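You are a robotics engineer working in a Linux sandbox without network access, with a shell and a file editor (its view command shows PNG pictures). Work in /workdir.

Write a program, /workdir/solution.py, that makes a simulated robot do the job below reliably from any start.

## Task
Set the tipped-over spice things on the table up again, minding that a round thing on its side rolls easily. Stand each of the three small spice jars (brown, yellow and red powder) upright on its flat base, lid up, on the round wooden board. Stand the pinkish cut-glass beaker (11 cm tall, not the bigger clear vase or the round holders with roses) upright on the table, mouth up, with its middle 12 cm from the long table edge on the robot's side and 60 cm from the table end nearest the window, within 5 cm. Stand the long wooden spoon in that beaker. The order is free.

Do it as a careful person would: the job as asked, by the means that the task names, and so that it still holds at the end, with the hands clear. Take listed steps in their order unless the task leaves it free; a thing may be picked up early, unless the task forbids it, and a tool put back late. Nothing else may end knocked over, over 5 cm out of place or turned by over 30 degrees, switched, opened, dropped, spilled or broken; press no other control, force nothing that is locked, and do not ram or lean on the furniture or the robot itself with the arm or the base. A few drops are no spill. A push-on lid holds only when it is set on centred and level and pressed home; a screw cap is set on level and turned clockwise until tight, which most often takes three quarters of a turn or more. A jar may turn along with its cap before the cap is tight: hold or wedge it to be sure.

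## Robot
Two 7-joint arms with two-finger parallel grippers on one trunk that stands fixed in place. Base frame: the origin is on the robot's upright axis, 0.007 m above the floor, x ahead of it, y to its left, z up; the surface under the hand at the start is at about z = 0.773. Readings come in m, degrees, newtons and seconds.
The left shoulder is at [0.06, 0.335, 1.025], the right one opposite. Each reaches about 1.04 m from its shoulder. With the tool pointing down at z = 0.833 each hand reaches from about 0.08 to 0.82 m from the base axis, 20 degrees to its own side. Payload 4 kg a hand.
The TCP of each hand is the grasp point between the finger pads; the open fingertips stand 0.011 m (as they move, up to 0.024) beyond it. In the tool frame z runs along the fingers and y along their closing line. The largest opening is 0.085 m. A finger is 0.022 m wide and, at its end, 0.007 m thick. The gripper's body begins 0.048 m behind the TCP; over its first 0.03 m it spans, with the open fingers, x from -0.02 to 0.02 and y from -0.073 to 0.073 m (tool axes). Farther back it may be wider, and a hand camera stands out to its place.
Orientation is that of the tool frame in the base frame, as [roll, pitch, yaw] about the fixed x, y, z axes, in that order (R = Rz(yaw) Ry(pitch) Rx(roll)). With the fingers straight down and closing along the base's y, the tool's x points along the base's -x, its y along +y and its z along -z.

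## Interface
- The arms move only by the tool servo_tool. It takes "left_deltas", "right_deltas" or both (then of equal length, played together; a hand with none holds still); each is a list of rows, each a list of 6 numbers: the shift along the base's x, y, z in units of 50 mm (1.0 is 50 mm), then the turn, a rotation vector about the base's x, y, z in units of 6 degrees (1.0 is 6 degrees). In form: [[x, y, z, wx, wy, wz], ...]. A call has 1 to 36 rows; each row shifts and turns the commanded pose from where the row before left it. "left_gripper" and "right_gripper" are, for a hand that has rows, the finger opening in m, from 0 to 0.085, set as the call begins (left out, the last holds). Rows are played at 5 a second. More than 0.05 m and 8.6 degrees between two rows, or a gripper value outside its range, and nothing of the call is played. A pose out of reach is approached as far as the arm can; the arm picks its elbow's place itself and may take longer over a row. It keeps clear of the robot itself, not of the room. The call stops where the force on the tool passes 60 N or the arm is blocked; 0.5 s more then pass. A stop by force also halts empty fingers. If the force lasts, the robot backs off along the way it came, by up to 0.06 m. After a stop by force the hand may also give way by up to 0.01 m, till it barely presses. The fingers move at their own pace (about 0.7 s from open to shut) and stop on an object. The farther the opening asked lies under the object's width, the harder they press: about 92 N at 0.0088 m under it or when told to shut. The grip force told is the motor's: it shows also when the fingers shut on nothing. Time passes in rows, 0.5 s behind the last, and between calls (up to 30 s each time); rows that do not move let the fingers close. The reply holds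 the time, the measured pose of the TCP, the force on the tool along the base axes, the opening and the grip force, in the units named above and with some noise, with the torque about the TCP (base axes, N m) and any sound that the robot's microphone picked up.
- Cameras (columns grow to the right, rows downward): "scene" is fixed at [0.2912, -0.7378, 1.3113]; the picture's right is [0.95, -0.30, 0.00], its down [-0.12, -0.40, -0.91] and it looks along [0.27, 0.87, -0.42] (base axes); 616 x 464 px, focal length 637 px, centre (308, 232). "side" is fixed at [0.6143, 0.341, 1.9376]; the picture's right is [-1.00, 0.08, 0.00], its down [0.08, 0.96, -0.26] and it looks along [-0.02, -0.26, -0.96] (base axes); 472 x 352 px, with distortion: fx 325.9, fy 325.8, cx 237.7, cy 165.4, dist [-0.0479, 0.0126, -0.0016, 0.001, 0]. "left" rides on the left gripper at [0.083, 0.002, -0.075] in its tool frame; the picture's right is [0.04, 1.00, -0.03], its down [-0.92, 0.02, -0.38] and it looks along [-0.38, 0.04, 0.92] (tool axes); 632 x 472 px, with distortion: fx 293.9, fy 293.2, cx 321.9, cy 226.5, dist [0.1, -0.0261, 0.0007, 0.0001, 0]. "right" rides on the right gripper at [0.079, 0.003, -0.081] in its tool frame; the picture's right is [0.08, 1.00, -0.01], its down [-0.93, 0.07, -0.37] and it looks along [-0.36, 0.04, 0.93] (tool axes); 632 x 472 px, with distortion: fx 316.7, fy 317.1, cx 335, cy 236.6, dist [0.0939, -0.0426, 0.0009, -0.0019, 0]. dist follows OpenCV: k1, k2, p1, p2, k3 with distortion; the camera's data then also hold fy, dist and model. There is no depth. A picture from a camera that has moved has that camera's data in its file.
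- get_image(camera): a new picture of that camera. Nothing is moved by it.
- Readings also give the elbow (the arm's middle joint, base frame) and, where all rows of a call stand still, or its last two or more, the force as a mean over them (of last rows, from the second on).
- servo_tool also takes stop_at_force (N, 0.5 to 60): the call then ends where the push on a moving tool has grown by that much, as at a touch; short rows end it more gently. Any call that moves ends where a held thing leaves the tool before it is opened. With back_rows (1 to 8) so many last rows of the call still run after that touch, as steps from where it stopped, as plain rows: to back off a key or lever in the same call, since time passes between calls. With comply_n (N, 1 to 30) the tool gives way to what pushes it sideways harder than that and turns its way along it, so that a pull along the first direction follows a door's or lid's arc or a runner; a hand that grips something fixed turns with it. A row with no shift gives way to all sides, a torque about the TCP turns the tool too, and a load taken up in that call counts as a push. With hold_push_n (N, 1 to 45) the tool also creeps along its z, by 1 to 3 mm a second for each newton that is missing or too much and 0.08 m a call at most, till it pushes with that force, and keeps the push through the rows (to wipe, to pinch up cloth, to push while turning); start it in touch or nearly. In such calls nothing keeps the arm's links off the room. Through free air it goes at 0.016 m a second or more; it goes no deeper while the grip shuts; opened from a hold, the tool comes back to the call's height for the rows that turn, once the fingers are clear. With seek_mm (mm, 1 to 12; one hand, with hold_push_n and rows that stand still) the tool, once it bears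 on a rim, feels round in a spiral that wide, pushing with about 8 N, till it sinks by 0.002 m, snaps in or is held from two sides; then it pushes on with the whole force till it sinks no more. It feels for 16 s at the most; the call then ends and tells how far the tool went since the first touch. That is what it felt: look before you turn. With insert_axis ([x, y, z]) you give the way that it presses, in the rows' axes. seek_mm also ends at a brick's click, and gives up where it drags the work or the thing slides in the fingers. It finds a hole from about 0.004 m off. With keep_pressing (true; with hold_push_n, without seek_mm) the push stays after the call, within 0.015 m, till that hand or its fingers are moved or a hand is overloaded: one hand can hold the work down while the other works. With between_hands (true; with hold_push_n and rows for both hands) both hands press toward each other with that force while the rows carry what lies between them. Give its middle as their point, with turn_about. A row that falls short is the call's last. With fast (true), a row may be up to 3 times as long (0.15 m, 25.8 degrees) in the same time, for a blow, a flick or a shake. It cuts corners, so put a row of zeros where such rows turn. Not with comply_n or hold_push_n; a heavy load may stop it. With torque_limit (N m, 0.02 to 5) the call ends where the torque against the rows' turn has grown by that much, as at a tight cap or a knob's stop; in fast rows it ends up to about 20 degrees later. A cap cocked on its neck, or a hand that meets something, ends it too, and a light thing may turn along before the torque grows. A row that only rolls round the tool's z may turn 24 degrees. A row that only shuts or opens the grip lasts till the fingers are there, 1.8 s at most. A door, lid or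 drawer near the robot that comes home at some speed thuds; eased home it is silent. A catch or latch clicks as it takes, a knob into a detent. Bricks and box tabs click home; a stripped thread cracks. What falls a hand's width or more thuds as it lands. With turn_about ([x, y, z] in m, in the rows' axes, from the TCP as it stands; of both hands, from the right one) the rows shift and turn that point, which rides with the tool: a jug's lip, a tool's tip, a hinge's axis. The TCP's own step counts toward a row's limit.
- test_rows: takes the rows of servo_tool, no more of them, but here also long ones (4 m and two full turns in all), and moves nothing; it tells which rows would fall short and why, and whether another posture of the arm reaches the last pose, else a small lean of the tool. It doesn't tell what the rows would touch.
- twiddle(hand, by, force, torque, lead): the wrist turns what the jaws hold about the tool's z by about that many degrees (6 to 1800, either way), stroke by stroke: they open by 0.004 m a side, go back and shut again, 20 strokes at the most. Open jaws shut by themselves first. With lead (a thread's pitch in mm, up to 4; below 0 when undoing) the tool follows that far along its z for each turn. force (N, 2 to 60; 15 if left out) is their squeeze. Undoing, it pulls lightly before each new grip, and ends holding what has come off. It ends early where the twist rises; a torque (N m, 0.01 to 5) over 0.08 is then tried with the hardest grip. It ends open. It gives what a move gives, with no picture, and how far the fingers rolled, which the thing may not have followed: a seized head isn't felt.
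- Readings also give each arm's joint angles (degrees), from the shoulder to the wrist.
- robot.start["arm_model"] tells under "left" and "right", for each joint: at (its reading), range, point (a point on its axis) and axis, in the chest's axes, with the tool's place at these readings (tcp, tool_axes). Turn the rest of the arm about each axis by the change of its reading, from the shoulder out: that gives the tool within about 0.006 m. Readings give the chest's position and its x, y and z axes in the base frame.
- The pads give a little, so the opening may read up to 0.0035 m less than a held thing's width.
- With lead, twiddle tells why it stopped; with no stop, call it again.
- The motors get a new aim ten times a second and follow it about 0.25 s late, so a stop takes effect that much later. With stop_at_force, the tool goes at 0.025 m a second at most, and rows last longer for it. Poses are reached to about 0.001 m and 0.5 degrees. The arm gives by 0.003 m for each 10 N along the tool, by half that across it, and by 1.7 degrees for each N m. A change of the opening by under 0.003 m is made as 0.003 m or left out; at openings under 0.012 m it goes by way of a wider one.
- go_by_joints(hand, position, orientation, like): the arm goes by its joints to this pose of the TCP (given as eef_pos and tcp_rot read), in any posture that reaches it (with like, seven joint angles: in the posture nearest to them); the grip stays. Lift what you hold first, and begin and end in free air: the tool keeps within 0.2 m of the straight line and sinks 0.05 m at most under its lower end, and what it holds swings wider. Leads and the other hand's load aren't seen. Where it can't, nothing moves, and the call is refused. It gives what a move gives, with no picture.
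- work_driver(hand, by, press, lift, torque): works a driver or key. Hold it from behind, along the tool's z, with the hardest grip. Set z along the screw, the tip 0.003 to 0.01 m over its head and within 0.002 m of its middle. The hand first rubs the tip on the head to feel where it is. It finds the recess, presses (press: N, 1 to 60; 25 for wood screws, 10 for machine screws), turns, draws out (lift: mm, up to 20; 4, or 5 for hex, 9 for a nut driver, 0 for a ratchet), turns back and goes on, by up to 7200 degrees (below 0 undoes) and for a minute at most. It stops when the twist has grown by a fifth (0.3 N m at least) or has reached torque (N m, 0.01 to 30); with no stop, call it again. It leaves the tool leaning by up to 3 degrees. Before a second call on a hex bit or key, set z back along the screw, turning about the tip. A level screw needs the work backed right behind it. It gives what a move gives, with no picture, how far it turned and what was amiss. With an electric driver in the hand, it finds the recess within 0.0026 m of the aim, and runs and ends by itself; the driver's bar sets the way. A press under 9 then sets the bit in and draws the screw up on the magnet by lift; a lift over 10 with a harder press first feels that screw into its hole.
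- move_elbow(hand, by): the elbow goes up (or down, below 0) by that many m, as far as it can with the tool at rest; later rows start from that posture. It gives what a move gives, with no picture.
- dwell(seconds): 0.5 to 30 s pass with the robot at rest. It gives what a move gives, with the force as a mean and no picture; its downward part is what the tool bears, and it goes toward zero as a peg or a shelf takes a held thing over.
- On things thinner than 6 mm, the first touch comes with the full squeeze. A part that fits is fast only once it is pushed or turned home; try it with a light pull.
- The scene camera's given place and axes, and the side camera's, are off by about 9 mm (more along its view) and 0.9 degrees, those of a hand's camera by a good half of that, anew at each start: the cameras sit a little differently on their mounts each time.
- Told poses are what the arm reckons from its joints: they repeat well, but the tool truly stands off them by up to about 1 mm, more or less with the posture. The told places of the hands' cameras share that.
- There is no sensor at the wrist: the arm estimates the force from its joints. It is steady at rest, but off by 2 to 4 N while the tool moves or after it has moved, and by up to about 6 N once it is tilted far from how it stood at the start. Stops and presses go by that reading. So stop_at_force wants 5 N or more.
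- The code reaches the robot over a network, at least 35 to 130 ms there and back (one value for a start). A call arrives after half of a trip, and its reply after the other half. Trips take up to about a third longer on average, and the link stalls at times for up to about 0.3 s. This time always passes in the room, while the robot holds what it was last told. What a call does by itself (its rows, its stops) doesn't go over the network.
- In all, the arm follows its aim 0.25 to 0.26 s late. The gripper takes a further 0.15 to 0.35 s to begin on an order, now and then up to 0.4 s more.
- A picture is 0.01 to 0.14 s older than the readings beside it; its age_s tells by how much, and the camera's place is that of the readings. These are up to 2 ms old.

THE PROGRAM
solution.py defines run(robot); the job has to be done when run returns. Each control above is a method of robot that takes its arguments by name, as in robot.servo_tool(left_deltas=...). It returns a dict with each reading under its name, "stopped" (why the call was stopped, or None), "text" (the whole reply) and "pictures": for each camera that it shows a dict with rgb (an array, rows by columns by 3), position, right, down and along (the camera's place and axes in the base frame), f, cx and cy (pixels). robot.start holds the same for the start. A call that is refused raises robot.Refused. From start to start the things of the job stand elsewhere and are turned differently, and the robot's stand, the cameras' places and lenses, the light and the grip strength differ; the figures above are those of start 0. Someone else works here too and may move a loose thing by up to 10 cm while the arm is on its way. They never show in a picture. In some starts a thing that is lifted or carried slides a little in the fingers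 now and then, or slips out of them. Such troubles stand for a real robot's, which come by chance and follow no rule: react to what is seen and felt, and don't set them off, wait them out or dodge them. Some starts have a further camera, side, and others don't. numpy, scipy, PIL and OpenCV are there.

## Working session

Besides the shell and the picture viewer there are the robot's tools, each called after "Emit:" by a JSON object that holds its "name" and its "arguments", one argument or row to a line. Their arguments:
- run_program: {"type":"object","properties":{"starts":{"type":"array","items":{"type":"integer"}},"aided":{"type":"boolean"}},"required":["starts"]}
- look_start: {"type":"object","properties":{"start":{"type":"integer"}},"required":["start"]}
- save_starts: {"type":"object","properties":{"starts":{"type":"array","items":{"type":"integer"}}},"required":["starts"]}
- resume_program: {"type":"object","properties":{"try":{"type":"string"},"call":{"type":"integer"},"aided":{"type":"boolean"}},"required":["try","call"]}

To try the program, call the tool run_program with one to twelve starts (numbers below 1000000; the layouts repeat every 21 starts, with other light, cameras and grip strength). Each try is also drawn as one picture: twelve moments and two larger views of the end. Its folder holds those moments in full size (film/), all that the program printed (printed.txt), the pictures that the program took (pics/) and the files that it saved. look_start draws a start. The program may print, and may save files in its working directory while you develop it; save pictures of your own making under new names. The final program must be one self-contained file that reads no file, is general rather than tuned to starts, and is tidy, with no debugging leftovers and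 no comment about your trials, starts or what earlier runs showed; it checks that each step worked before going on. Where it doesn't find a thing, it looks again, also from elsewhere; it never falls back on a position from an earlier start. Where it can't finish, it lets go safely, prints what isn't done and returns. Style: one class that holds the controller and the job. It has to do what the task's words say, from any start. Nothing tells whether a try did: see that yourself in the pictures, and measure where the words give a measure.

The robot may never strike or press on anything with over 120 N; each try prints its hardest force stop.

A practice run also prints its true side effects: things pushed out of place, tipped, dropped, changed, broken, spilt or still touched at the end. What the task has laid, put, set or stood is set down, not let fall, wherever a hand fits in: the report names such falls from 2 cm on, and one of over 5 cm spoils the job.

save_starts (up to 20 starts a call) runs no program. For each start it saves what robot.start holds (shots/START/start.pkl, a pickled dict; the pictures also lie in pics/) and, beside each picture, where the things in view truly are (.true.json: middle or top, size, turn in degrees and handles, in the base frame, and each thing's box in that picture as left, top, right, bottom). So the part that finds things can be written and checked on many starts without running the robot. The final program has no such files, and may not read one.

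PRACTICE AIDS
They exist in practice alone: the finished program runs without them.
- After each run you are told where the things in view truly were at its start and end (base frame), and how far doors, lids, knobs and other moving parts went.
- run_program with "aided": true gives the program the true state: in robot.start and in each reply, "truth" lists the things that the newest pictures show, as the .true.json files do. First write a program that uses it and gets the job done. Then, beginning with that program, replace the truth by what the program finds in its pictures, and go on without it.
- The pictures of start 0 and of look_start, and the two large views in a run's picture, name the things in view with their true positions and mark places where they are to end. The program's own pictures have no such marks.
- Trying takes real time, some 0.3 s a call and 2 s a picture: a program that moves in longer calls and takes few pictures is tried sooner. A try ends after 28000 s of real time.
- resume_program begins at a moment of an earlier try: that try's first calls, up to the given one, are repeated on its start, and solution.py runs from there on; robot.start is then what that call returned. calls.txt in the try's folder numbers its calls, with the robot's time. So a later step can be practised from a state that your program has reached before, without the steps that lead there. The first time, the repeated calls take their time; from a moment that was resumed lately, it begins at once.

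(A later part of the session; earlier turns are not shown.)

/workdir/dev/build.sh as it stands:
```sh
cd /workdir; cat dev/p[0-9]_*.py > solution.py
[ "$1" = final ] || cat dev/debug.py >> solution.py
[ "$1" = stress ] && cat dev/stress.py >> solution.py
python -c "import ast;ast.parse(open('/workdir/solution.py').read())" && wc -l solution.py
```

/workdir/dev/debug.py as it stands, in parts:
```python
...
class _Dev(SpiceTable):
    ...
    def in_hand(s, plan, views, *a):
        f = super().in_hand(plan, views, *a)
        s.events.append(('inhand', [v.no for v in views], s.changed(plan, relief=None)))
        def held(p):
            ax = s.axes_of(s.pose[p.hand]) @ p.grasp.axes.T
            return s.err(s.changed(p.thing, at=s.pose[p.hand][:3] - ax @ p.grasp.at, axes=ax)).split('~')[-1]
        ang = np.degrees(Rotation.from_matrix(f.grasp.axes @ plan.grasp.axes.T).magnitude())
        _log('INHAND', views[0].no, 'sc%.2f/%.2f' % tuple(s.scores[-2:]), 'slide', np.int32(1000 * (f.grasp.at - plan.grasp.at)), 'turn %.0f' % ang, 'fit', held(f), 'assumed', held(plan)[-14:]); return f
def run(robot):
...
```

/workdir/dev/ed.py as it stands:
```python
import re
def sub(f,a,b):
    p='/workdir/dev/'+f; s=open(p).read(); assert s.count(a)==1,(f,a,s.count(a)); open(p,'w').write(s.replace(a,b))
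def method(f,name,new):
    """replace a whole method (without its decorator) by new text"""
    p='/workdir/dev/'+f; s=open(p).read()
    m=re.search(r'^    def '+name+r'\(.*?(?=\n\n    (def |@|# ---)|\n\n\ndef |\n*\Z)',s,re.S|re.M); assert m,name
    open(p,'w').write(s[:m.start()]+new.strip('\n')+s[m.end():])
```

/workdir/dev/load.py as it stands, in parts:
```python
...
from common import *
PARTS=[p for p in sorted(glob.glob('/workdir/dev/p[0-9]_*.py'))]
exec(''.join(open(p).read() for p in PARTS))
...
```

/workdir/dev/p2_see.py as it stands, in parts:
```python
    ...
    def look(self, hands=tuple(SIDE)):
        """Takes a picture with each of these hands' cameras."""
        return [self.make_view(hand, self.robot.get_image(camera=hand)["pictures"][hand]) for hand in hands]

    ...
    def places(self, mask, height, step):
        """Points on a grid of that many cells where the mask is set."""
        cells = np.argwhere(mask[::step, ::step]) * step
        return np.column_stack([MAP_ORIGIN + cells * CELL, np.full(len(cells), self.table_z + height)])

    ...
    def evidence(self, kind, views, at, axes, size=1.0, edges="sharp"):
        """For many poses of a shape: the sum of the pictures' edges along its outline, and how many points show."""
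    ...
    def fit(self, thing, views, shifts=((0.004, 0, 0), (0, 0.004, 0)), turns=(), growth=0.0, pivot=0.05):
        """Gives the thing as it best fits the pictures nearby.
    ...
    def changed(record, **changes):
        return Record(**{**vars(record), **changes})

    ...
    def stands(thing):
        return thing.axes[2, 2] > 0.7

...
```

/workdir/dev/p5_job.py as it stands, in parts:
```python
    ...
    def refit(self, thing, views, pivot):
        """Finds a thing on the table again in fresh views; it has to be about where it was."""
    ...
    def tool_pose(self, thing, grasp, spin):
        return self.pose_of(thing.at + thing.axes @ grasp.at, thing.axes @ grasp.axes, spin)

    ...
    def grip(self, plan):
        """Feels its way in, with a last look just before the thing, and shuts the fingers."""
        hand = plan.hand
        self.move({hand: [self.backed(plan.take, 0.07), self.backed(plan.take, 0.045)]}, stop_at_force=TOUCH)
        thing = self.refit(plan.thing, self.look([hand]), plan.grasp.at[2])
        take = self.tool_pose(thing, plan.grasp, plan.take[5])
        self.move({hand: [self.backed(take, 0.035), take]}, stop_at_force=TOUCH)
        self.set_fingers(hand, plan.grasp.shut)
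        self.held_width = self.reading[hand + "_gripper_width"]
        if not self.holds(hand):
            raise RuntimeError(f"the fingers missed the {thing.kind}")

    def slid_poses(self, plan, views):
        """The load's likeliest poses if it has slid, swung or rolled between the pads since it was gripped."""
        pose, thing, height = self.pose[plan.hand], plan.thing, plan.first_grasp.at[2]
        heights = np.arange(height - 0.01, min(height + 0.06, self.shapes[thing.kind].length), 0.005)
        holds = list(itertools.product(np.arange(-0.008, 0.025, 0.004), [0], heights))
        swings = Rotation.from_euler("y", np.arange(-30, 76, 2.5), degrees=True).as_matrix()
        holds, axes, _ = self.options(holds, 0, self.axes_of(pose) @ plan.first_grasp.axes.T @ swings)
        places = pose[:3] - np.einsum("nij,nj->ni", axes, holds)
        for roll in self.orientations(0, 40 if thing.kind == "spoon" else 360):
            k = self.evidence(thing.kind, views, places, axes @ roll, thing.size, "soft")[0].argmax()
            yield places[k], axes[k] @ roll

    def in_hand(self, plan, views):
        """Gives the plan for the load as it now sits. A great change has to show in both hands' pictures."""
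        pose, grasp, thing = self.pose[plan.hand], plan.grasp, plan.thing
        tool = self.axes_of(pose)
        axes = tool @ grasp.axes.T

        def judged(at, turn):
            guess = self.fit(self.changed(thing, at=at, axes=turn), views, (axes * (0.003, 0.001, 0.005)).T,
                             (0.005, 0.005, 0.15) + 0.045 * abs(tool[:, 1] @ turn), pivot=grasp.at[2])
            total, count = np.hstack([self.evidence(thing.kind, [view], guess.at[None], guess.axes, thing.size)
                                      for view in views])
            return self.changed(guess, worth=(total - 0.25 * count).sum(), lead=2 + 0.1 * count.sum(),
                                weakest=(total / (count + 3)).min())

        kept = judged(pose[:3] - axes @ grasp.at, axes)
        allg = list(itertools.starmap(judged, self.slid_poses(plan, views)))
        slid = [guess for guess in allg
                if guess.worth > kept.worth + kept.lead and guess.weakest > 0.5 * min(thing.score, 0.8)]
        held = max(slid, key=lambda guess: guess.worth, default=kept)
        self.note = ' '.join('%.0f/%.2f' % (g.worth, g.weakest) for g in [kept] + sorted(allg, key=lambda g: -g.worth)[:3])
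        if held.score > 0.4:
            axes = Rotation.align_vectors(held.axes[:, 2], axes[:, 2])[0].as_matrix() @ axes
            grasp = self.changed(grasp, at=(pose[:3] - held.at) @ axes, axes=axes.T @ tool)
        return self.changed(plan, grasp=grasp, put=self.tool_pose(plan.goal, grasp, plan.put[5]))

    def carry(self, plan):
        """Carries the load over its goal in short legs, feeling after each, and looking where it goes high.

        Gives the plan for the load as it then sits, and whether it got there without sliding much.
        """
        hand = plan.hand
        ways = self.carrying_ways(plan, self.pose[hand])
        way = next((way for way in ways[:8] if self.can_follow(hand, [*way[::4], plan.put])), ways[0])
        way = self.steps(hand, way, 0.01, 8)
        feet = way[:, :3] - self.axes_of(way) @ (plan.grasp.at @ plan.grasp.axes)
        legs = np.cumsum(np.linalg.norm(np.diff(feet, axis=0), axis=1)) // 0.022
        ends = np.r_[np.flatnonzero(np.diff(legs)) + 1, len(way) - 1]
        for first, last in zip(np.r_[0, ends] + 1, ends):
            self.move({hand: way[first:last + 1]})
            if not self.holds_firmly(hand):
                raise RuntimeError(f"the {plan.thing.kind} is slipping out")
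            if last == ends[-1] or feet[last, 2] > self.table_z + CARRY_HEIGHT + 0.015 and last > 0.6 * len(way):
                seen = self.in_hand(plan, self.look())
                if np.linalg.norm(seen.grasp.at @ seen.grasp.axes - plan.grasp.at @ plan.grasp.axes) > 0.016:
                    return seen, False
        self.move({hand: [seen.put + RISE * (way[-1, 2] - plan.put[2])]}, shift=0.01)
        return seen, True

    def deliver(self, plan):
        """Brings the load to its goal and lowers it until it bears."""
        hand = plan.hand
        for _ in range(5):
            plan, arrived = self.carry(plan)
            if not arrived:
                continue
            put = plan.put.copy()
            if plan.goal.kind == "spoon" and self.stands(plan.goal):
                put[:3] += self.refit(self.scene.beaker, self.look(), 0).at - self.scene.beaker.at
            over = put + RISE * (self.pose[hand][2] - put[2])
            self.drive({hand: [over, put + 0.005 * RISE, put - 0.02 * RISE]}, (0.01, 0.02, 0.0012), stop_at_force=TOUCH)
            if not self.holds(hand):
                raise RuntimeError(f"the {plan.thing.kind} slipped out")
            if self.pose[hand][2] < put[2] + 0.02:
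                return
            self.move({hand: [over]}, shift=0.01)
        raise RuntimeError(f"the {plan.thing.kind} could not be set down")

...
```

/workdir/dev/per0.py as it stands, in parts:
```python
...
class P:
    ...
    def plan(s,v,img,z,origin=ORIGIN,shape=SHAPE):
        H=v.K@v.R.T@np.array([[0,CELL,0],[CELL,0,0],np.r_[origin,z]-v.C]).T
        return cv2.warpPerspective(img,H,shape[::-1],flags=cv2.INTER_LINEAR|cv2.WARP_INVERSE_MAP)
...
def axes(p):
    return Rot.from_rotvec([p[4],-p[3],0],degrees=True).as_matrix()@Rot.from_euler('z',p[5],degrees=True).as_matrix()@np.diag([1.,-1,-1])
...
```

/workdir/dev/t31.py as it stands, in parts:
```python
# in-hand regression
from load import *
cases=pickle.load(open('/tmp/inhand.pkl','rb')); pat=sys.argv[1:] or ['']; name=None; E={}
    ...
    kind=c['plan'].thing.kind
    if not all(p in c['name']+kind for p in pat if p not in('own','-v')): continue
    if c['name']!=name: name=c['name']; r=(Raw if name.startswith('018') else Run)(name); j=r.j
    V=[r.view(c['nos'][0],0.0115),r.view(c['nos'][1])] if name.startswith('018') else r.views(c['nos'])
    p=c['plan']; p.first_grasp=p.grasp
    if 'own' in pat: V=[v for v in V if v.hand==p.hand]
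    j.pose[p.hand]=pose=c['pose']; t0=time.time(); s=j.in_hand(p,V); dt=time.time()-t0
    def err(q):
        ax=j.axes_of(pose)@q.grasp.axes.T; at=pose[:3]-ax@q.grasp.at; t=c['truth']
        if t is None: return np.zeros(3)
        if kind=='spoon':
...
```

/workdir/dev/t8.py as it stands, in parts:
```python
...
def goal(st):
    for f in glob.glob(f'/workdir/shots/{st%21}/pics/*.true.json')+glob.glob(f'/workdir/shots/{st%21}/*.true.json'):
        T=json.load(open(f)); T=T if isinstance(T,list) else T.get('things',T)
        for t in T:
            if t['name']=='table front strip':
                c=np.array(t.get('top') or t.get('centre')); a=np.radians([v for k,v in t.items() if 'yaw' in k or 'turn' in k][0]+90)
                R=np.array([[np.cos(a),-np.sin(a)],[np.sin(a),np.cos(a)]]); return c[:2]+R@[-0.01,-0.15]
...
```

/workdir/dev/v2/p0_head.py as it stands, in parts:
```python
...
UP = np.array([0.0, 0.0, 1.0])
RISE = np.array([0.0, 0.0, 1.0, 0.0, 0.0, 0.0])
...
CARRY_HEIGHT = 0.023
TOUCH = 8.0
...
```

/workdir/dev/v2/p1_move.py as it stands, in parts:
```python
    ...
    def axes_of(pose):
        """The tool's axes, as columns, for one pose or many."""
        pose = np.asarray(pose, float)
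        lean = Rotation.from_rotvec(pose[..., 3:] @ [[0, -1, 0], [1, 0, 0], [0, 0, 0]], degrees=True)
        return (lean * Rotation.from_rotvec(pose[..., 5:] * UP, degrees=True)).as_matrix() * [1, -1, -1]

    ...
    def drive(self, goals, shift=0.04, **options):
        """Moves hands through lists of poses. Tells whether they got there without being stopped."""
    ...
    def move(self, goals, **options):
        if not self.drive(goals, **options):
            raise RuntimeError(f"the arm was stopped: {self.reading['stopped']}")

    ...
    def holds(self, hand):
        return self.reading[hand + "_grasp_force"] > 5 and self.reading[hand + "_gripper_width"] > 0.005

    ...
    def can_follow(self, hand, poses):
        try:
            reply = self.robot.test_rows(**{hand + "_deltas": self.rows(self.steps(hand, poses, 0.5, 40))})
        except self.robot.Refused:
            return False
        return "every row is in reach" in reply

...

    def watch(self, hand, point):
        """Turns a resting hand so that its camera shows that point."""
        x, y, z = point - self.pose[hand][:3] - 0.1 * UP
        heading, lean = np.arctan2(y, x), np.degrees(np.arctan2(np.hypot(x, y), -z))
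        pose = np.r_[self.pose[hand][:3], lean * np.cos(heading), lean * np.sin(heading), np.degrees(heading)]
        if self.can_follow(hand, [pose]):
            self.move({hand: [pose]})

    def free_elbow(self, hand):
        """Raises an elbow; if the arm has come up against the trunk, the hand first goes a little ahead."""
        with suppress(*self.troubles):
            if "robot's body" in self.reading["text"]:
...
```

View /tmp/a.png

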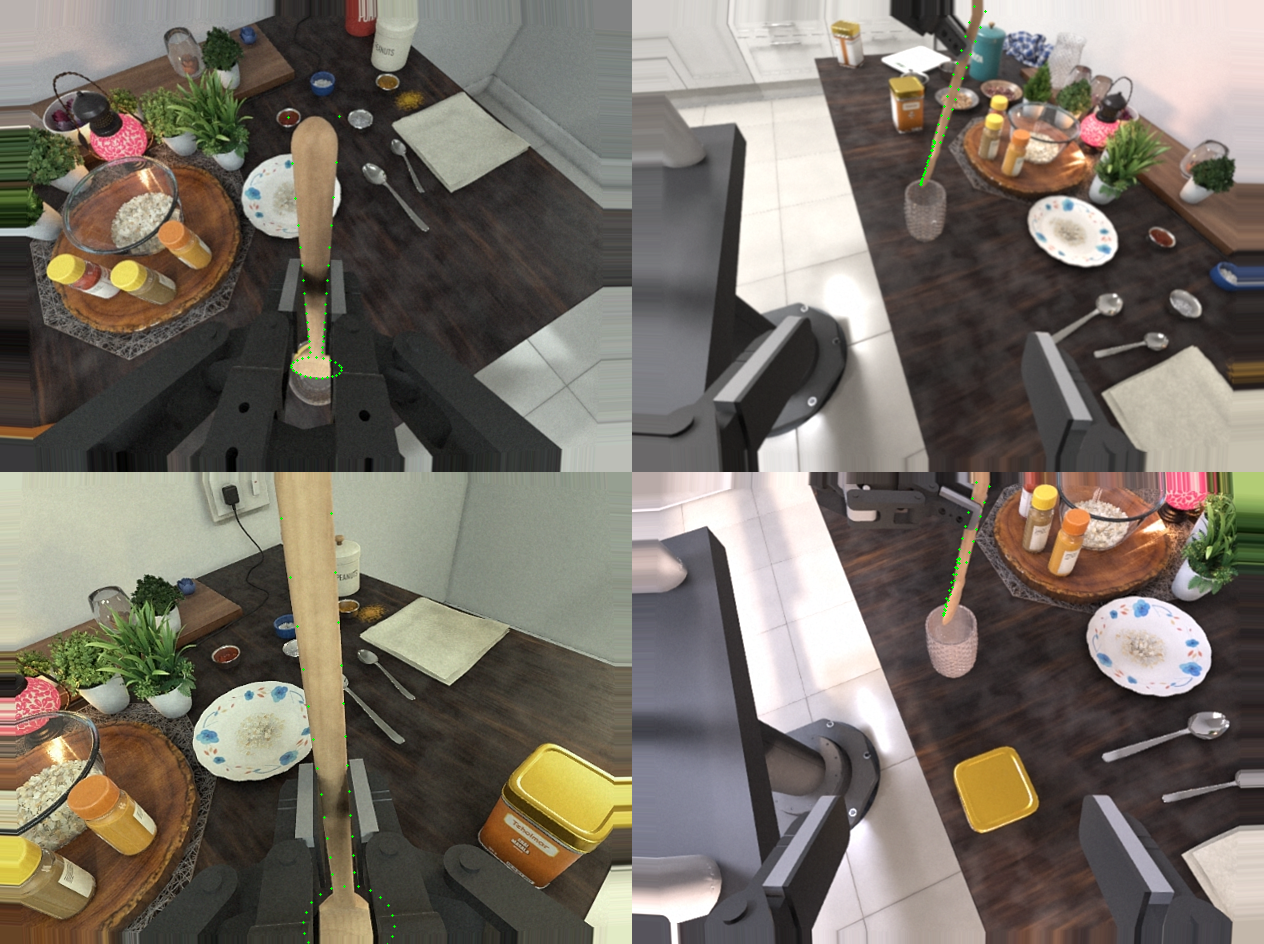

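```bash
cd /workdir/dev && python - <<'E'
from ed import *
sub('p5_job.py','''            grasp = self.changed(grasp, at=(pose[:3] - held.at) @ axes, axes=axes.T @ tool)
''','''            hold = np.maximum((pose[:3] - held.at) @ axes, (-1, -1, plan.first_grasp.at[2] - 0.003))
            grasp = self.changed(grasp, at=hold, axes=axes.T @ tool)
''')
sub('p5_job.py','guess.weakest > 0.5 * min(thing.score, 0.8)','guess.weakest > min(thing.score, 0.8) - 0.28')
sub('t31.py',"p.first_grasp=p.grasp\n","""p.first_grasp=p.grasp
    if 'wrong' in pat:
        if name.endswith('106'): continue
        R=Rotation.from_euler('y',30 if kind=='spoon' else 20,degrees=True).as_matrix()
        p.first_grasp=p.grasp=j.changed(p.grasp,axes=R@p.grasp.axes,at=p.grasp.at-(0,0,0.018))
""")
sub('t31.py',"('own','-v')","('own','-v','wrong')")
sub('t31.py',"    if c['name']!=name","    if len(c['nos'])<2: continue\n    if c['name']!=name")
E
python t31.py 0 & python t31.py wrong > /tmp/w.txt; wait; cat /tmp/w.txt
```

```text
008_start11 beaker [86, 87] err [-5  2  0] before [-2  0  2] slant 65 [ 0.003 -0.002  0.103] 21/0.20 20/0.20 0.1s
011_start900010 beaker [134, 135] err [ 1 -2  7] before [ 1 -2  7] slant 65 [0.    0.    0.096] 18/0.31 18/0.30 0.1s
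jar 65 median [ 0.01  -0.252  1.139] rms [1.257 1.136 2.084]
beaker 37 median [-0.267  0.094  0.873] rms [2.183 1.151 2.041]
spoon 81 median [-3.435  1.286 -1.152] rms [4.515 2.54  3.479]
008_start1 jar [14, 15] err [9 0 0] before [ 6  0 18] slant 31 [-0.005 -0.001  0.068] 29/0.36 30/0.32 0.1s
008_start11 jar [72, 73] err [ 7  1 13] before [ 7  1 13] slant 15 [0.006 0.    0.048] 3/0.12 20/0.26 0.1s
008_start11 beaker [86, 87] err [13  0 18] before [13  0 18] slant 45 [0.    0.    0.082] 2/0.21 18/0.18 0.1s
008_start11 spoon [100, 101] err [ -5   1 -42] before [ 77  -1 -15] slant 8 [ 0.022 -0.001  0.208] 6/0.18 40/0.84 38/0.80 37/0.77 0.5s
008_start13 jar [14, 15] err [11  0 -1] before [ 6  0 19] slant 30 [-0.007  0.     0.07 ] 26/0.35 22/0.27 0.1s
008_start14 jar [14, 15] err [8 0 0] before [ 5  0 18] slant 35 [-0.005  0.     0.067] 15/0.30 27/0.34 0.1s
008_start14 jar [82, 83] err [12  0 12] before [12  0 12] slant 15 [0.006 0.    0.048] 0/0.24 18/0.37 0.1s
008_start14 spoon [132, 133] err [-1  2 25] before [108   3 -15] slant 24 [ 0.019 -0.     0.202] -1/0.21 35/0.55 27/0.47 25/0.48 0.5s
008_start16 spoon [100, 101] err [ -4   0 -36] before [ 77   0 -15] slant 18 [ 0.021 -0.     0.204] 12/0.37 38/0.72 38/0.63 37/0.65 0.5s
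008_start4 jar [76, 77] err [ 8  0 12] before [ 8  0 12] slant 15 [0.006 0.    0.048] 12/0.35 22/0.34 0.1s
008_start5 beaker [94, 95] err [16  0 15] before [16  0 15] slant 45 [0.    0.    0.085] 5/0.20 30/0.41 0.1s
008_start7 beaker [82, 83] err [18  0 14] before [18  0 14] slant 45 [0.    0.    0.083] 2/0.23 34/0.50 0.1s
008_start8 spoon [118, 119] err [13  0 14] before [ 94   0 -23] slant 15 [ 0.016 -0.001  0.182] 2/0.00 23/0.67 22/0.49 18/0.37 0.4s
009_start19 jar [60, 61] err [ 6  0 17] before [ 6  0 17] slant 50 [0.    0.    0.048] 6/0.05 11/0.08 0.1s
009_start19 spoon [88, 89] err [-7  1 20] before [ 81   0 -14] slant 9 [ 0.021 -0.001  0.156] 3/0.21 43/0.64 42/0.75 40/0.79 0.5s
009_start20 jar [14, 15] err [13  0 35] before [13  0 35] slant 25 [0.    0.    0.048] 2/0.06 38/0.45 0.1s
009_start20 beaker [88, 89] err [16  0 15] before [16  0 15] slant 45 [0.    0.    0.085] 8/0.31 20/0.40 0.1s
009_start21 jar [14, 15] err [ 6  1 17] before [ 6  1 17] slant 25 [0.    0.    0.048] 3/0.11 34/0.50 0.1s
009_start21 beaker [78, 79] err [16  0 17] before [16  0 17] slant 45 [0.    0.    0.082] -5/0.07 20/0.27 0.1s
009_start23 jar [78, 79] err [ 6  0 17] before [ 6  0 17] slant 35 [0.003 0.    0.048] 11/0.28 31/0.51 0.1s
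009_start23 spoon [106, 107] err [ -6   1 -34] before [ 74   2 -14] slant 8 [ 0.02  -0.     0.203] 9/0.33 39/0.74 39/0.73 39/0.73 0.5s
009_start23 spoon [124, 125] err [  2   2 -32] before [ 75   1 -15] slant 5 [ 0.021 -0.001  0.2  ] 8/0.29 30/0.64 27/0.67 27/0.59 0.5s
009_start24 jar [14, 15] err [8 0 0] before [ 7  0 16] slant 38 [-0.004 -0.     0.066] 24/0.53 33/0.40 0.1s
009_start29 jar [80, 81] err [ 6  0 16] before [ 6  0 16] slant 25 [0.005 0.    0.048] -6/-0.02 16/0.29 0.1s
009_start30 spoon [128, 129] err [  3   3 -33] before [ 75   3 -17] slant 5 [ 0.021 -0.     0.198] 3/0.23 24/0.60 21/0.55 20/0.54 0.5s
009_start36 jar [14, 15] err [-2  0  8] before [ 5  0 16] slant 31 [ 0.01  -0.002  0.059] 42/0.48 50/0.63 0.1s
011_start900002 beaker [106, 107] err [15  0 16] before [15  0 16] slant 45 [0.    0.    0.077] -0/0.14 18/0.11 0.1s
011_start900003 jar [78, 79] err [ 5  0 16] before [ 5  0 16] slant -5 [0.006 0.    0.048] -10/0.06 37/0.45 0.1s
011_start900003 beaker [92, 93] err [14  0 17] before [14  0 17] slant 45 [0.    0.    0.083] -1/0.16 34/0.28 0.1s
011_start900003 beaker [108, 109] err [15  0 16] before [15  0 16] slant 45 [0.    0.    0.083] 15/0.30 24/0.43 0.1s
011_start900008 beaker [190, 191] err [-5  0  5] before [15  0 19] slant 56 [0.012 0.001 0.098] 25/0.33 41/0.53 0.1s
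011_start900008 spoon [204, 205] err [ -2   2 -24] before [ 80   0 -13] slant 0 [ 0.019 -0.001  0.193] 9/0.24 39/0.68 39/0.67 38/0.64 0.5s
011_start900009 jar [60, 61] err [ 4  0 17] before [ 4  0 17] slant 25 [0.    0.    0.048] 5/0.04 8/0.01 0.1s
011_start900009 beaker [86, 87] err [15 -1  5] before [15  0 16] slant 43 [0.001 0.001 0.091] 23/0.40 42/0.45 0.1s
011_start900010 beaker [134, 135] err [18 -2 22] before [18 -2 22] slant 45 [0.    0.    0.078] 5/0.22 18/0.29 0.1s
011_start900011 spoon [131, 132] err [ -3   0 -39] before [ 73  -1 -12] slant 7 [ 0.021 -0.001  0.202] 9/0.35 32/0.68 30/0.58 27/0.64 0.5s
011_start900012 beaker [84, 85] err [17  1 15] before [17  1 15] slant 45 [0.    0.    0.085] 1/0.14 4/0.10 0.1s
011_start900014 beaker [120, 121] err [-5  1 11] before [17  1 16] slant 55 [ 0.007 -0.     0.091] 9/0.22 47/0.42 0.1s
011_start900018 jar [16, 17] err [ 6  0 17] before [ 6  0 17] slant 25 [0.    0.    0.048] 8/0.16 37/0.50 0.1s
013_start900018 jar [82, 83] err [ 8  0 16] before [ 8  0 16] slant 25 [0.005 0.    0.048] 8/0.15 12/0.15 0.1s
013_start900018 spoon [134, 135] err [ 2  0 20] before [ 78   0 -13] slant 17 [ 0.019 -0.     0.147] 11/0.33 36/0.68 32/0.67 31/0.59 0.5s
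jar 65 median [ 0.676 -0.146  2.15 ] rms [4.447 0.989 8.265]
beaker 37 median [ 0.583 -0.044  1.76 ] rms [9.175 0.987 9.305]
spoon 58 median [-4.169  1.209 -0.655] rms [ 5.52   2.055 14.923]
```

```bash
cd /workdir/dev && python - <<'E'
from ed import *
sub('p5_job.py','guess.weakest > min(thing.score, 0.8) - 0.28','(guess.weakest > 0.52 or thing.kind != "spoon")')
E
(python t31.py wrong jar; python t31.py wrong beaker) > /tmp/w.txt &
sed "s#/workdir/dev/p\[0-9\]#/workdir/dev/v2/p[0-9]#" load.py > load_old.py; sed 's/from load /from load_old /' t31.py > t31_old.py; python t31_old.py wrong jar; python t31_old.py wrong beaker; wait; echo NEW; cat /tmp/w.txt
```

```text
008_start11 jar [72, 73] err [ 7  1 13] before [ 7  1 13] slant 15 [0.006 0.    0.048]  0.1s
008_start14 jar [82, 83] err [12  0 12] before [12  0 12] slant 15 [0.006 0.    0.048]  0.1s
008_start4 jar [76, 77] err [ 7 -4  3] before [ 8  0 12] slant 28 [0.005 0.004 0.061]  0.1s
009_start29 jar [80, 81] err [ 6  0 16] before [ 6  0 16] slant 25 [0.005 0.    0.048]  0.1s
011_start900009 jar [60, 61] err [ 4  0 17] before [ 4  0 17] slant 25 [0.    0.    0.048]  0.1s
011_start900011 jar [76, 77] err [-16   0   3] before [ 6  0 18] slant 64 [0.013 0.    0.064]  0.1s
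jar 65 median [-0.142 -0.258  1.455] rms [3.316 1.098 4.362]
008_start11 beaker [86, 87] err [13  0 18] before [13  0 18] slant 45 [0.    0.    0.082]  0.1s
008_start13 beaker [82, 83] err [-2  0 11] before [14  0 18] slant 53 [0.01  0.001 0.092]  0.1s
008_start4 beaker [90, 91] err [12  0 17] before [12  0 17] slant 45 [0.    0.    0.084]  0.1s
009_start19 beaker [74, 75] err [16  0 18] before [16  0 18] slant 45 [0.    0.    0.087]  0.1s
009_start21 beaker [78, 79] err [16  0 17] before [16  0 17] slant 45 [0.    0.    0.082]  0.1s
009_start36 beaker [92, 93] err [5 1 0] before [16  0 15] slant 56 [ 0.002 -0.001  0.103]  0.1s
011_start900002 beaker [106, 107] err [15  0 16] before [15  0 16] slant 45 [0.    0.    0.077]  0.1s
011_start900003 beaker [108, 109] err [15  0 16] before [15  0 16] slant 45 [0.    0.    0.083]  0.1s
011_start900008 beaker [190, 191] err [ 0 -1 12] before [15  0 19] slant 56 [0.007 0.001 0.091]  0.1s
011_start900009 beaker [86, 87] err [16 -1  5] before [15  0 16] slant 42 [0.001 0.001 0.09 ]  0.1s
011_start900010 beaker [98, 99] err [13  0 17] before [13  0 17] slant 45 [0.    0.    0.084]  0.1s
011_start900010 beaker [134, 135] err [18 -2 22] before [18 -2 22] slant 45 [0.    0.    0.078]  0.1s
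011_start900012 beaker [84, 85] err [17  1 15] before [17  1 15] slant 45 [0.    0.    0.085]  0.1s
011_start900012 beaker [376, 377] err [ 1  0 30] before [16  1 19] slant 74 [0.002 0.001 0.073]  0.1s
011_start900014 beaker [120, 121] err [-7  1 13] before [17  1 16] slant 55 [ 0.009 -0.001  0.089]  0.1s
013_start900018 beaker [120, 121] err [-3  0 12] before [13  0 17] slant 55 [0.009 0.    0.089]  0.1s
beaker 37 median [1.252 0.124 1.741] rms [ 8.529  0.939 11.094]
NEW
008_start1 jar [14, 15] err [9 0 0] before [ 6  0 18] slant 31 [-0.005 -0.001  0.068] 29/0.36 30/0.32 0.1s
008_start13 jar [14, 15] err [11  0 -1] before [ 6  0 19] slant 30 [-0.007  0.     0.07 ] 26/0.35 22/0.27 0.1s
008_start14 jar [82, 83] err [-11  -1 -20] before [12  0 12] slant 53 [0.02  0.001 0.09 ] 0/0.24 18/0.37 0.1s
008_start4 jar [76, 77] err [-15   2 -20] before [ 8  0 12] slant 57 [ 0.02  -0.002  0.089] 12/0.35 22/0.34 0.1s
009_start19 jar [60, 61] err [ 6  0 17] before [ 6  0 17] slant 50 [0.    0.    0.048] 6/0.05 11/0.08 0.1s
009_start29 jar [80, 81] err [ 6  0 16] before [ 6  0 16] slant 25 [0.005 0.    0.048] -6/-0.02 16/0.29 0.1s
009_start36 jar [14, 15] err [-2  0  8] before [ 5  0 16] slant 31 [ 0.01  -0.002  0.059] 42/0.48 50/0.63 0.1s
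011_start900009 jar [60, 61] err [ 4  0 17] before [ 4  0 17] slant 25 [0.    0.    0.048] 5/0.04 8/0.01 0.1s
013_start900018 jar [82, 83] err [ 8  0 16] before [ 8  0 16] slant 25 [0.005 0.    0.048] 8/0.15 12/0.15 0.1s
jar 65 median [ 0.143 -0.191  1.411] rms [3.738 1.052 6.037]
008_start1 beaker [94, 95] err [-1  5  0] before [16  0 16] slant 62 [ 0.004 -0.004  0.101] 28/0.22 38/0.32 0.1s
008_start11 beaker [86, 87] err [13  0 18] before [13  0 18] slant 45 [0.    0.    0.082] -0/0.17 20/0.20 0.1s
009_start19 beaker [74, 75] err [16  0 18] before [16  0 18] slant 45 [0.    0.    0.087] 16/0.38 24/0.31 0.1s
009_start21 beaker [78, 79] err [16  0 17] before [16  0 17] slant 45 [0.    0.    0.082] 14/0.31 20/0.29 0.1s
011_start900002 beaker [106, 107] err [15  0 16] before [15  0 16] slant 45 [0.    0.    0.077] -1/0.09 16/0.11 0.1s
011_start900003 beaker [108, 109] err [15  0 16] before [15  0 16] slant 45 [0.    0.    0.083] 15/0.30 26/0.37 0.1s
011_start900008 beaker [190, 191] err [-5  0  5] before [15  0 19] slant 56 [0.011 0.    0.098] 27/0.41 45/0.53 0.1s
011_start900010 beaker [134, 135] err [18 -2 22] before [18 -2 22] slant 45 [0.    0.    0.078] -1/0.09 19/0.30 0.1s
011_start900012 beaker [84, 85] err [17  1 15] before [17  1 15] slant 45 [0.    0.    0.085] 3/0.14 5/0.10 0.1s
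011_start900014 beaker [120, 121] err [-4  1 11] before [17  1 16] slant 55 [ 0.006 -0.     0.091] 8/0.17 44/0.38 0.1s
011_start900016 beaker [126, 127] err [-5 -1 -1] before [12  0 16] slant 65 [0.001 0.001 0.105] 7/0.21 32/0.41 0.1s
beaker 37 median [-0.484  0.121  1.073] rms [7.463 1.297 8.2  ]
```

```bash
cd /workdir/dev && python - <<'E'
from ed import *
sub('p5_job.py','''            k = self.evidence(thing.kind, views, places, axes @ roll, thing.size, "soft")[0].argmax()
            yield places[k], axes[k] @ roll
''','''            total, count = self.evidence(thing.kind, views, places, axes @ roll, thing.size, "soft")
            for k in {total.argmax(), np.argmax(total / (count + 6))}:
                yield places[k], axes[k] @ roll
''')
E
(python t31.py wrong) > /tmp/w.txt & python t31.py 0;  python t31.py 018_ -v; wait; echo WRONG; cat /tmp/w.txt
```

```text
jar 65 median [ 0.01  -0.239  1.234] rms [1.267 1.19  2.076]
beaker 37 median [-0.716  0.039  1.013] rms [2.17  0.911 1.887]
spoon 81 median [-3.34   1.005 -1.255] rms [4.367 2.421 3.326]
018_start106 spoon [395, 396] err [0 0 0] before [0 0 0] slant 56 [0.018 0.001 0.191] 11/0.38 50/0.83 43/0.46 42/0.39 0.6s
018_start106 spoon [412, 413] err [0 0 0] before [0 0 0] slant 56 [0.018 0.001 0.19 ] -8/0.06 38/0.54 31/0.32 31/0.45 0.6s
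018_start106 spoon [415, 416] err [0 0 0] before [0 0 0] slant 61 [0.015 0.002 0.186] -3/0.14 33/0.54 32/0.49 32/0.52 0.5s
018_start106 spoon [418, 419] err [0 0 0] before [0 0 0] slant 54 [0.02  0.001 0.19 ] -3/0.15 41/0.72 41/0.72 31/0.49 0.5s
018_start106 spoon [422, 423] err [0 0 0] before [0 0 0] slant 53 [0.024 0.001 0.189] -5/0.12 34/0.69 28/0.49 25/0.35 0.6s
018_start106 spoon [425, 426] err [0 0 0] before [0 0 0] slant 54 [0.021 0.001 0.189] -6/0.01 29/0.57 26/0.29 24/0.49 0.5s
018_start106 spoon [438, 439] err [0 0 0] before [0 0 0] slant 8 [0.02  0.    0.173] -2/0.13 28/0.46 23/0.35 23/0.45 0.6s
018_start106 spoon [446, 447] err [0 0 0] before [0 0 0] slant 8 [0.02  0.    0.173] 4/0.17 17/0.00 17/0.00 17/0.00 0.5s
018_start106 spoon [457, 458] err [0 0 0] before [0 0 0] slant 8 [0.02  0.    0.173] 1/0.00 19/0.00 19/0.00 16/0.00 0.4s
018_start106 spoon [493, 494] err [0 0 0] before [0 0 0] slant 51 [0.022 0.001 0.189] 5/0.00 33/0.73 31/0.72 24/0.27 0.6s
spoon 10 median [0. 0. 0.] rms [0. 0. 0.]
WRONG
008_start1 jar [14, 15] err [9 0 0] before [ 6  0 18] slant 31 [-0.005 -0.001  0.068] 29/0.36 38/0.71 30/0.32 0.1s
008_start11 beaker [86, 87] err [13  0 18] before [13  0 18] slant 45 [0.    0.    0.082] 2/0.21 18/0.18 0.1s
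008_start11 spoon [100, 101] err [ -5   1 -42] before [ 77  -1 -15] slant 8 [ 0.022 -0.001  0.208] 6/0.18 40/0.84 38/0.82 38/0.80 0.6s
008_start13 jar [14, 15] err [11  0 -1] before [ 6  0 19] slant 30 [-0.007  0.     0.07 ] 26/0.35 34/0.67 22/0.27 0.1s
008_start14 jar [82, 83] err [-10   0 -21] before [12  0 12] slant 55 [ 0.019 -0.001  0.091] 3/0.26 18/0.38 14/0.38 0.1s
008_start14 spoon [132, 133] err [-1  2 24] before [108   3 -15] slant 24 [0.019 0.    0.202] -5/0.13 36/0.56 30/0.41 30/0.43 0.6s
008_start4 spoon [120, 121] err [14  0 13] before [ 93   2 -30] slant 20 [0.015 0.001 0.18 ] 7/0.36 23/0.67 22/0.65 22/0.59 0.6s
008_start8 spoon [118, 119] err [13  0 13] before [ 94   0 -23] slant 15 [ 0.016 -0.     0.183] 4/0.00 23/0.67 23/0.71 23/0.50 0.6s
009_start19 spoon [88, 89] err [-7 -1 20] before [ 81   0 -14] slant 9 [ 0.021 -0.     0.156] 3/0.21 43/0.63 42/0.58 42/0.74 0.6s
009_start21 beaker [78, 79] err [16  0 17] before [16  0 17] slant 45 [0.    0.    0.082] 15/0.36 20/0.28 0.1s
009_start29 jar [80, 81] err [ 6  0 16] before [ 6  0 16] slant 25 [0.005 0.    0.048] -6/-0.02 16/0.29 0.1s
009_start36 jar [14, 15] err [-2  0  8] before [ 5  0 16] slant 31 [ 0.01  -0.002  0.059] 42/0.48 50/0.63 0.1s
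011_start900002 beaker [106, 107] err [15  0 16] before [15  0 16] slant 45 [0.    0.    0.077] -0/0.12 18/0.11 0.1s
011_start900008 beaker [190, 191] err [-5  0  5] before [15  0 19] slant 56 [0.012 0.001 0.098] 25/0.33 41/0.53 41/0.51 0.1s
011_start900008 spoon [204, 205] err [ -2   2 -23] before [ 80   0 -13] slant 0 [ 0.019 -0.001  0.193] 10/0.27 39/0.68 39/0.67 38/0.67 0.6s
011_start900009 jar [60, 61] err [ 4  0 17] before [ 4  0 17] slant 25 [0.    0.    0.048] 5/0.04 17/0.25 9/0.02 0.1s
011_start900010 beaker [134, 135] err [18 -2 22] before [18 -2 22] slant 45 [0.    0.    0.078] -3/0.18 18/0.30 0.1s
011_start900011 jar [76, 77] err [-16   2  -1] before [ 6  0 18] slant 64 [ 0.012 -0.002  0.068] -1/0.09 23/0.33 0.1s
011_start900012 beaker [84, 85] err [17  1 15] before [17  1 15] slant 45 [0.    0.    0.085] -3/0.08 5/0.10 0.1s
011_start900014 beaker [120, 121] err [-5  1 11] before [17  1 16] slant 55 [ 0.007 -0.     0.091] 8/0.18 46/0.43 0.1s
011_start900016 beaker [126, 127] err [-5 -1 -1] before [12  0 16] slant 65 [0.002 0.001 0.105] 4/0.23 33/0.40 0.1s
013_start900018 spoon [134, 135] err [ 2  2 20] before [ 78   0 -13] slant 17 [ 0.019 -0.001  0.147] 16/0.41 37/0.70 36/0.75 35/0.78 0.6s
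013_start900018 spoon [152, 153] err [-10   3  20] before [ 75   3 -12] slant 20 [ 0.02  -0.     0.147] 7/0.26 30/0.05 28/0.74 27/0.64 0.5s
jar 65 median [-0.182 -0.209  1.957] rms [3.518 1.016 4.716]
beaker 37 median [-0.84   0.137  1.198] rms [6.591 1.072 7.146]
spoon 58 median [-3.571  1.199  0.363] rms [ 5.942  1.868 11.634]
```

```bash
cd /workdir && for r in runs/00[89]_start* runs/013*; do awk '/PLAN spoon/{f=1;l=""} f&&/REFIT.*beaker/{g=1;next} g&&/servo/{l=l" | "$6" "$7" "$8" "$9" "$10" "$11" "$12 (($0~/stopped|touch/)?" STOP":""); n++; if(n==2){print FILENAME, l; g=0;n=0;l=""}}' $r/dbg.txt; done | cut -c1-170
```

```text
runs/008_start1/dbg.txt  | n31 [ 0.566 -0.095 0.96 ] F[-1. STOP | n5 [ 0.565 -0.096 0.96 ] F[-1.
runs/008_start10/dbg.txt  | n31 [ 0.499 -0.194 0.953] F[-1. 0. STOP | n5 [ 0.499 -0.194 0.953] F[-0. 0.
runs/008_start11/dbg.txt  | n30 [ 0.493 -0.202 0.961] F[ 0. STOP | n5 [ 0.493 -0.201 0.961] F[ 0.
runs/008_start13/dbg.txt  | n31 [ 0.529 -0.207 0.954] F[ 0. STOP | n5 [ 0.529 -0.207 0.954] F[ 0.
runs/008_start14/dbg.txt  | n30 [ 0.581 -0.111 1.006] F[-3. -0. STOP | n5 [ 0.581 -0.111 1.006] F[-2. -0.
runs/008_start16/dbg.txt  | n30 [ 0.547 -0.09 0.947] F[2. 2. STOP | n5 [ 0.546 -0.091 0.948] F[2. 0.
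runs/008_start4/dbg.txt  | n31 [ 0.525 -0.201 0.973] F[-1. 0. | n5 [ 0.525 -0.201 0.973] F[-1. -1.
runs/008_start5/dbg.txt  | n31 [ 0.583 -0.1 0.95 ] F[-2. STOP | n5 [ 0.582 -0.1 0.95 ] F[-2.
runs/008_start7/dbg.txt  | n31 [ 0.549 -0.155 0.955] F[-0. 2. STOP | n5 [ 0.549 -0.154 0.955] F[-0. 1.
runs/008_start8/dbg.txt  | n31 [ 0.526 -0.112 0.978] F[ 0. STOP | n5 [ 0.526 -0.112 0.978] F[ 1.
runs/009_start17/dbg.txt  | n31 [ 0.508 -0.168 0.957] F[-4. -1. STOP | n5 [ 0.508 -0.168 0.957] F[-4. -0.
runs/009_start18/dbg.txt  | n31 [ 0.554 -0.171 0.952] F[-1. 0. STOP | n5 [ 0.554 -0.171 0.952] F[-1. 0.
runs/009_start19/dbg.txt  | n31 [ 0.503 -0.228 0.952] F[-2. -1. STOP | n5 [ 0.502 -0.228 0.952] F[-2. -1.
runs/009_start20/dbg.txt  | n31 [ 0.595 -0.12 0.961] F[ 5. STOP | n5 [ 0.595 -0.119 0.962] F[ 4.
runs/009_start21/dbg.txt  | n30 [ 0.518 -0.13 0.948] F[ 3. STOP | n5 [ 0.518 -0.13 0.948] F[ 3.
runs/009_start23/dbg.txt  | n31 [ 0.537 -0.176 0.951] F[-1. -0. STOP | n5 [ 0.537 -0.175 0.951] F[-1. -1.
runs/009_start24/dbg.txt  | n31 [ 0.495 -0.216 0.954] F[ 2. STOP | n5 [ 0.494 -0.216 0.954] F[ 2.
runs/009_start27/dbg.txt  | n30 [ 0.558 -0.176 0.949] F[-2. 1. STOP | n5 [ 0.558 -0.176 0.949] F[-2. 1.
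runs/009_start29/dbg.txt  | n31 [ 0.522 -0.107 0.951] F[ 1. STOP | n5 [ 0.522 -0.107 0.951] F[ 0.
runs/009_start30/dbg.txt  | n30 [ 0.537 -0.181 0.945] F[-1. 2. STOP | n5 [ 0.536 -0.18 0.945] F[-0. 3.
runs/009_start33/dbg.txt  | n31 [ 0.571 -0.234 0.96 ] F[1. STOP | n5 [ 0.571 -0.234 0.96 ] F[1.
runs/009_start36/dbg.txt  | n31 [ 0.587 -0.061 0.961] F[1. 1. STOP | n5 [ 0.586 -0.061 0.961] F[1. 2.
runs/013_start900018/dbg.txt  | n30 [ 0.515 -0.131 0.947] F[4. 3. STOP | n5 [ 0.516 -0.13 0.947] F[ 4.
```

```bash
cd /workdir/dev && python - <<'E'
from ed import *
method('p1_move.py','watch','''
    def watch(self, hand, point):
        """Turns a resting hand so that its camera shows that point and as much over it as the wrist allows."""
        for below in (0.03, 0.10, 0.17):
            x, y, z = point - self.pose[hand][:3] - below * UP
            heading, lean = np.arctan2(y, x), np.degrees(np.arctan2(np.hypot(x, y), -z))
            pose = np.r_[self.pose[hand][:3], lean * np.cos(heading), lean * np.sin(heading), np.degrees(heading)]
            if self.can_follow(hand, [pose]):
                self.move({hand: [pose]})
                return
''')
method('p5_job.py','in_hand','''
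    def in_hand(self, plan, views):
        """Gives the plan for the load as it now sits.

        A great change has to explain clearly more of the pictures. That of the spoon has to show in
        both of them, since its own hand's camera lies in the plane of its swing. Nothing slides upward.
        """
        pose, grasp, thing = self.pose[plan.hand], plan.grasp, plan.thing
        tool = self.axes_of(pose)
        axes = tool @ grasp.axes.T

        def judged(at, turn):
            guess = self.fit(self.changed(thing, at=at, axes=turn), views, (axes * (0.003, 0.001, 0.005)).T,
                             (0.005, 0.005, 0.15) + 0.045 * abs(tool[:, 1] @ turn), pivot=grasp.at[2])
            total, count = np.hstack([self.evidence(thing.kind, [view], guess.at[None], guess.axes, thing.size)
                                      for view in views])
            return self.changed(guess, worth=np.sum(total - 0.25 * count), lead=2 + 0.1 * count.sum(),
                                clear=thing.kind != "spoon" or min(total / (count + 3)) > 0.52)

        kept = judged(pose[:3] - axes @ grasp.at, axes)
        slid = [guess for guess in itertools.starmap(judged, self.slid_poses(plan, views))
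                if guess.clear and guess.worth > kept.worth + kept.lead]
        held = max(slid, key=lambda guess: guess.worth, default=kept)
        if held.score > 0.4:
            axes = Rotation.align_vectors(held.axes[:, 2], axes[:, 2])[0].as_matrix() @ axes
            hold = (pose[:3] - held.at) @ axes
            hold[2] = max(hold[2], plan.first_grasp.at[2] - 0.003)
            grasp = self.changed(grasp, at=hold, axes=axes.T @ tool)
        return self.changed(plan, grasp=grasp, put=self.tool_pose(plan.goal, grasp, plan.put[5]))
''')
sub('p5_job.py','''            if last == ends[-1] or feet[last, 2] > self.table_z + CARRY_HEIGHT + 0.015 and last > 0.6 * len(way):
                seen = self.in_hand(plan, self.look())
                if np.linalg.norm(seen.grasp.at @ seen.grasp.axes - plan.grasp.at @ plan.grasp.axes) > 0.016:
                    return seen, False
''','''            high, late = feet[last, 2] > self.table_z + CARRY_HEIGHT + 0.015, last > 0.6 * len(way)
            if last == ends[-1] or high and (late or plan.thing.kind == "spoon"):
                seen = self.in_hand(plan, self.look())
                slide = np.linalg.norm(seen.grasp.at @ seen.grasp.axes - plan.grasp.at @ plan.grasp.axes)
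                if slide > (0.016 if late else 0.04):
                    return seen, False
''')
sub('p5_job.py','''        hand = plan.hand
        for _ in range(5):
''','''        hand, play = plan.hand, 0.2 * self.shapes[plan.thing.kind].length
        for _ in range(5):
''')
sub('p5_job.py','put - 0.02 * RISE]}','put - play * RISE]}')
sub('p5_job.py','< put[2] + 0.02:','< put[2] + play:')
E
sed -n '/def carry(/,/def survey/p' p5_job.py; cd ..; sh dev/build.sh; grep -n "" runs/018_start106/calls.txt | sed -n 285,300p
```

```text
    def carry(self, plan):
        """Carries the load over its goal in short legs, feeling after each, and looking where it goes high.

        Gives the plan for the load as it then sits, and whether it got there without sliding much.
        """
        hand = plan.hand
        ways = self.carrying_ways(plan, self.pose[hand])
        way = next((way for way in ways[:8] if self.can_follow(hand, [*way[::4], plan.put])), ways[0])
        way = self.steps(hand, way, 0.01, 8)
        feet = way[:, :3] - self.axes_of(way) @ (plan.grasp.at @ plan.grasp.axes)
        legs = np.cumsum(np.linalg.norm(np.diff(feet, axis=0), axis=1)) // 0.022
        ends = np.r_[np.flatnonzero(np.diff(legs)) + 1, len(way) - 1]
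        for first, last in zip(np.r_[0, ends] + 1, ends):
            self.move({hand: way[first:last + 1]})
            if not self.holds_firmly(hand):
                raise RuntimeError(f"the {plan.thing.kind} is slipping out")
            high, late = feet[last, 2] > self.table_z + CARRY_HEIGHT + 0.015, last > 0.6 * len(way)
            if last == ends[-1] or high and (late or plan.thing.kind == "spoon"):
                seen = self.in_hand(plan, self.look())
                slide = np.linalg.norm(seen.grasp.at @ seen.grasp.axes - plan.grasp.at @ plan.grasp.axes)
                if slide > (0.016 if late else 0.04):
                    return seen, False
        self.move({hand: [seen.put + RISE * (way[-1, 2] - plan.put[2])]}, shift=0.01)
        return seen, True

    def deliver(self, plan):
        """Brings the load to its goal and lowers it until it bears."""
        hand, play = plan.hand, 0.2 * self.shapes[plan.thing.kind].length
        for _ in range(5):
            plan, arrived = self.carry(plan)
            if not arrived:
                continue
            put = plan.put.copy()
            if plan.goal.kind == "spoon" and self.stands(plan.goal):
                put[:3] += self.refit(self.scene.beaker, self.look(), 0).at - self.scene.beaker.at
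            over = put + RISE * (self.pose[hand][2] - put[2])
            self.drive({hand: [over, put + 0.005 * RISE, put - play * RISE]}, (0.01, 0.02, 0.0012), stop_at_force=TOUCH)
            if not self.holds(hand):
                raise RuntimeError(f"the {plan.thing.kind} slipped out")
            if self.pose[hand][2] < put[2] + play:
                return
            self.move({hand: [over]}, shift=0.01)
        raise RuntimeError(f"the {plan.thing.kind} could not be set down")

    def carry_out(self, plan):
        """Moves one thing. If that fails, a load is put back, or else set down where it is."""
        plan, hand = self.approach(plan), plan.hand
        thing = plan.thing
        try:
            self.grip(plan)
            self.deliver(plan)
            thing = plan.goal
        except self.troubles:
            self.read(self.robot.dwell(seconds=1.0), {})
            with suppress(*self.troubles):
                if self.holds_firmly(hand):
                    self.deliver(self.changed(plan, goal=thing, put=plan.take))
            if self.holds(hand):
                low = self.pose[hand] + RISE * (self.table_z + 0.02 - self.pose[hand][2])
                self.drive({hand: [low]}, 0.003, stop_at_force=TOUCH)
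            raise
        finally:
            self.map_obstacles([other for other in self.scene.things if other is not plan.found] + [thing])
            self.set_fingers(hand, plan.grasp.opening)
            self.drive({hand: [self.backed(self.pose[hand], STAND_OFF)]}, 0.012)

    # ------------------------------------------------------------------ the job

    def survey(self):
1267 solution.py
285:285 515.5 s test_rows
286:286 515.6 s test_rows
287:287 517.2 s servo_tool
288:288 522.7 s servo_tool
289:289 522.8 s get_image
290:290 525.5 s servo_tool
291:291 525.6 s get_image
292:292 527.3 s dwell
293:293 529.0 s servo_tool
294:294 531.7 s servo_tool
295:295 534.1 s servo_tool
296:296 540.6 s go_by_joints
297:297 542.5 s servo_tool
298:298 543.7 s go_by_joints
299:299 545.5 s servo_tool
300:300 545.6 s get_image
```

```bash
cd /workdir/dev && python - <<'E'
from ed import *
method('p5_job.py','deliver','''
    def deliver(self, plan):
        """Brings the load to its goal and lowers it until it bears, at about the height expected."""
        hand = plan.hand
        into_beaker = plan.goal.kind == "spoon" and self.stands(plan.goal)
        play = 0.05 if into_beaker else 0.02
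        for _ in range(5):
            plan, arrived = self.carry(plan)
            if not arrived:
                continue
            put = plan.put.copy()
            if into_beaker:
                put[:3] += self.refit(self.scene.beaker, self.look(), 0).at - self.scene.beaker.at
            over = put + RISE * (self.pose[hand][2] - put[2])
            self.drive({hand: [over, put + 0.005 * RISE, put - play * RISE]}, (0.01, 0.02, 0.0012), stop_at_force=TOUCH)
            if not self.holds(hand):
                raise RuntimeError(f"the {plan.thing.kind} slipped out")
            if self.pose[hand][2] < put[2] + play:
                return
            self.move({hand: [over]}, shift=0.01)
        raise RuntimeError(f"the {plan.thing.kind} could not be set down")
''')
sub('debug.py',"'sc%.2f/%.2f' % tuple(s.scores[-2:]), ","")
E
cd ..; sh dev/build.sh
```

```text
1269 solution.py
```

Emit:
{"name": "resume_program", "arguments": {
  "try": "018_start106",
  "call": 298,
  "aided": true
}}

```text
start 106: the program ran to its end; ended at 747 s after 172 calls; force stops 0; side effects: none; picture: runs/022_start106/film.png
truly, at the start (base frame, m): cumin jar middle [0.565, 0.051, 0.802], turned -71.0 degrees; round wooden board middle [0.877, 0.102, 0.793], turned -85.0 degrees; turmeric jar middle [0.668, -0.093, 0.802], turned -44.0 degrees; paprika jar middle [0.706, 0.177, 0.832], turned 96.0 degrees; cut glass beaker middle [0.715, -0.192, 0.835], turned -82.0 degrees; table front strip top [0.549, 0.059, 0.781], turned -85.0 degrees; wooden spoon middle [0.494, 0.451, 0.788], turned 10.0 degrees; lid middle [0.523, 0.277, 0.888], turned 65.0 degrees; masala tin middle [0.523, 0.277, 0.837], turned 65.0 degrees; lid middle [0.523, 0.037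, 0.802], turned -71.0 degrees; lid middle [0.706, 0.177, 0.877], turned 96.0 degrees
truly, at the end (base frame, m): cumin jar middle [0.775, 0.093, 0.855], turned -1.0 degrees; round wooden board middle [0.877, 0.102, 0.793], turned -85.0 degrees; turmeric jar middle [0.81, 0.001, 0.855], turned 86.0 degrees; paprika jar middle [0.81, 0.171, 0.855], turned 125.0 degrees; cut glass beaker middle [0.554, -0.088, 0.835], turned -21.0 degrees; table front strip top [0.549, 0.059, 0.781], turned -85.0 degrees; wooden spoon middle [0.592, -0.098, 0.922], turned 167.0 degrees; lid middle [0.523, 0.277, 0.888], turned 65.0 degrees; masala tin middle [0.523, 0.277, 0.837], turned 65.0 degrees
truly, parts that move: kitchen scale tare button slides from 0 (shut) to 2 (open) mm: -0 at the start, -0 to -0 on the way, -0 at the end
All done.
```

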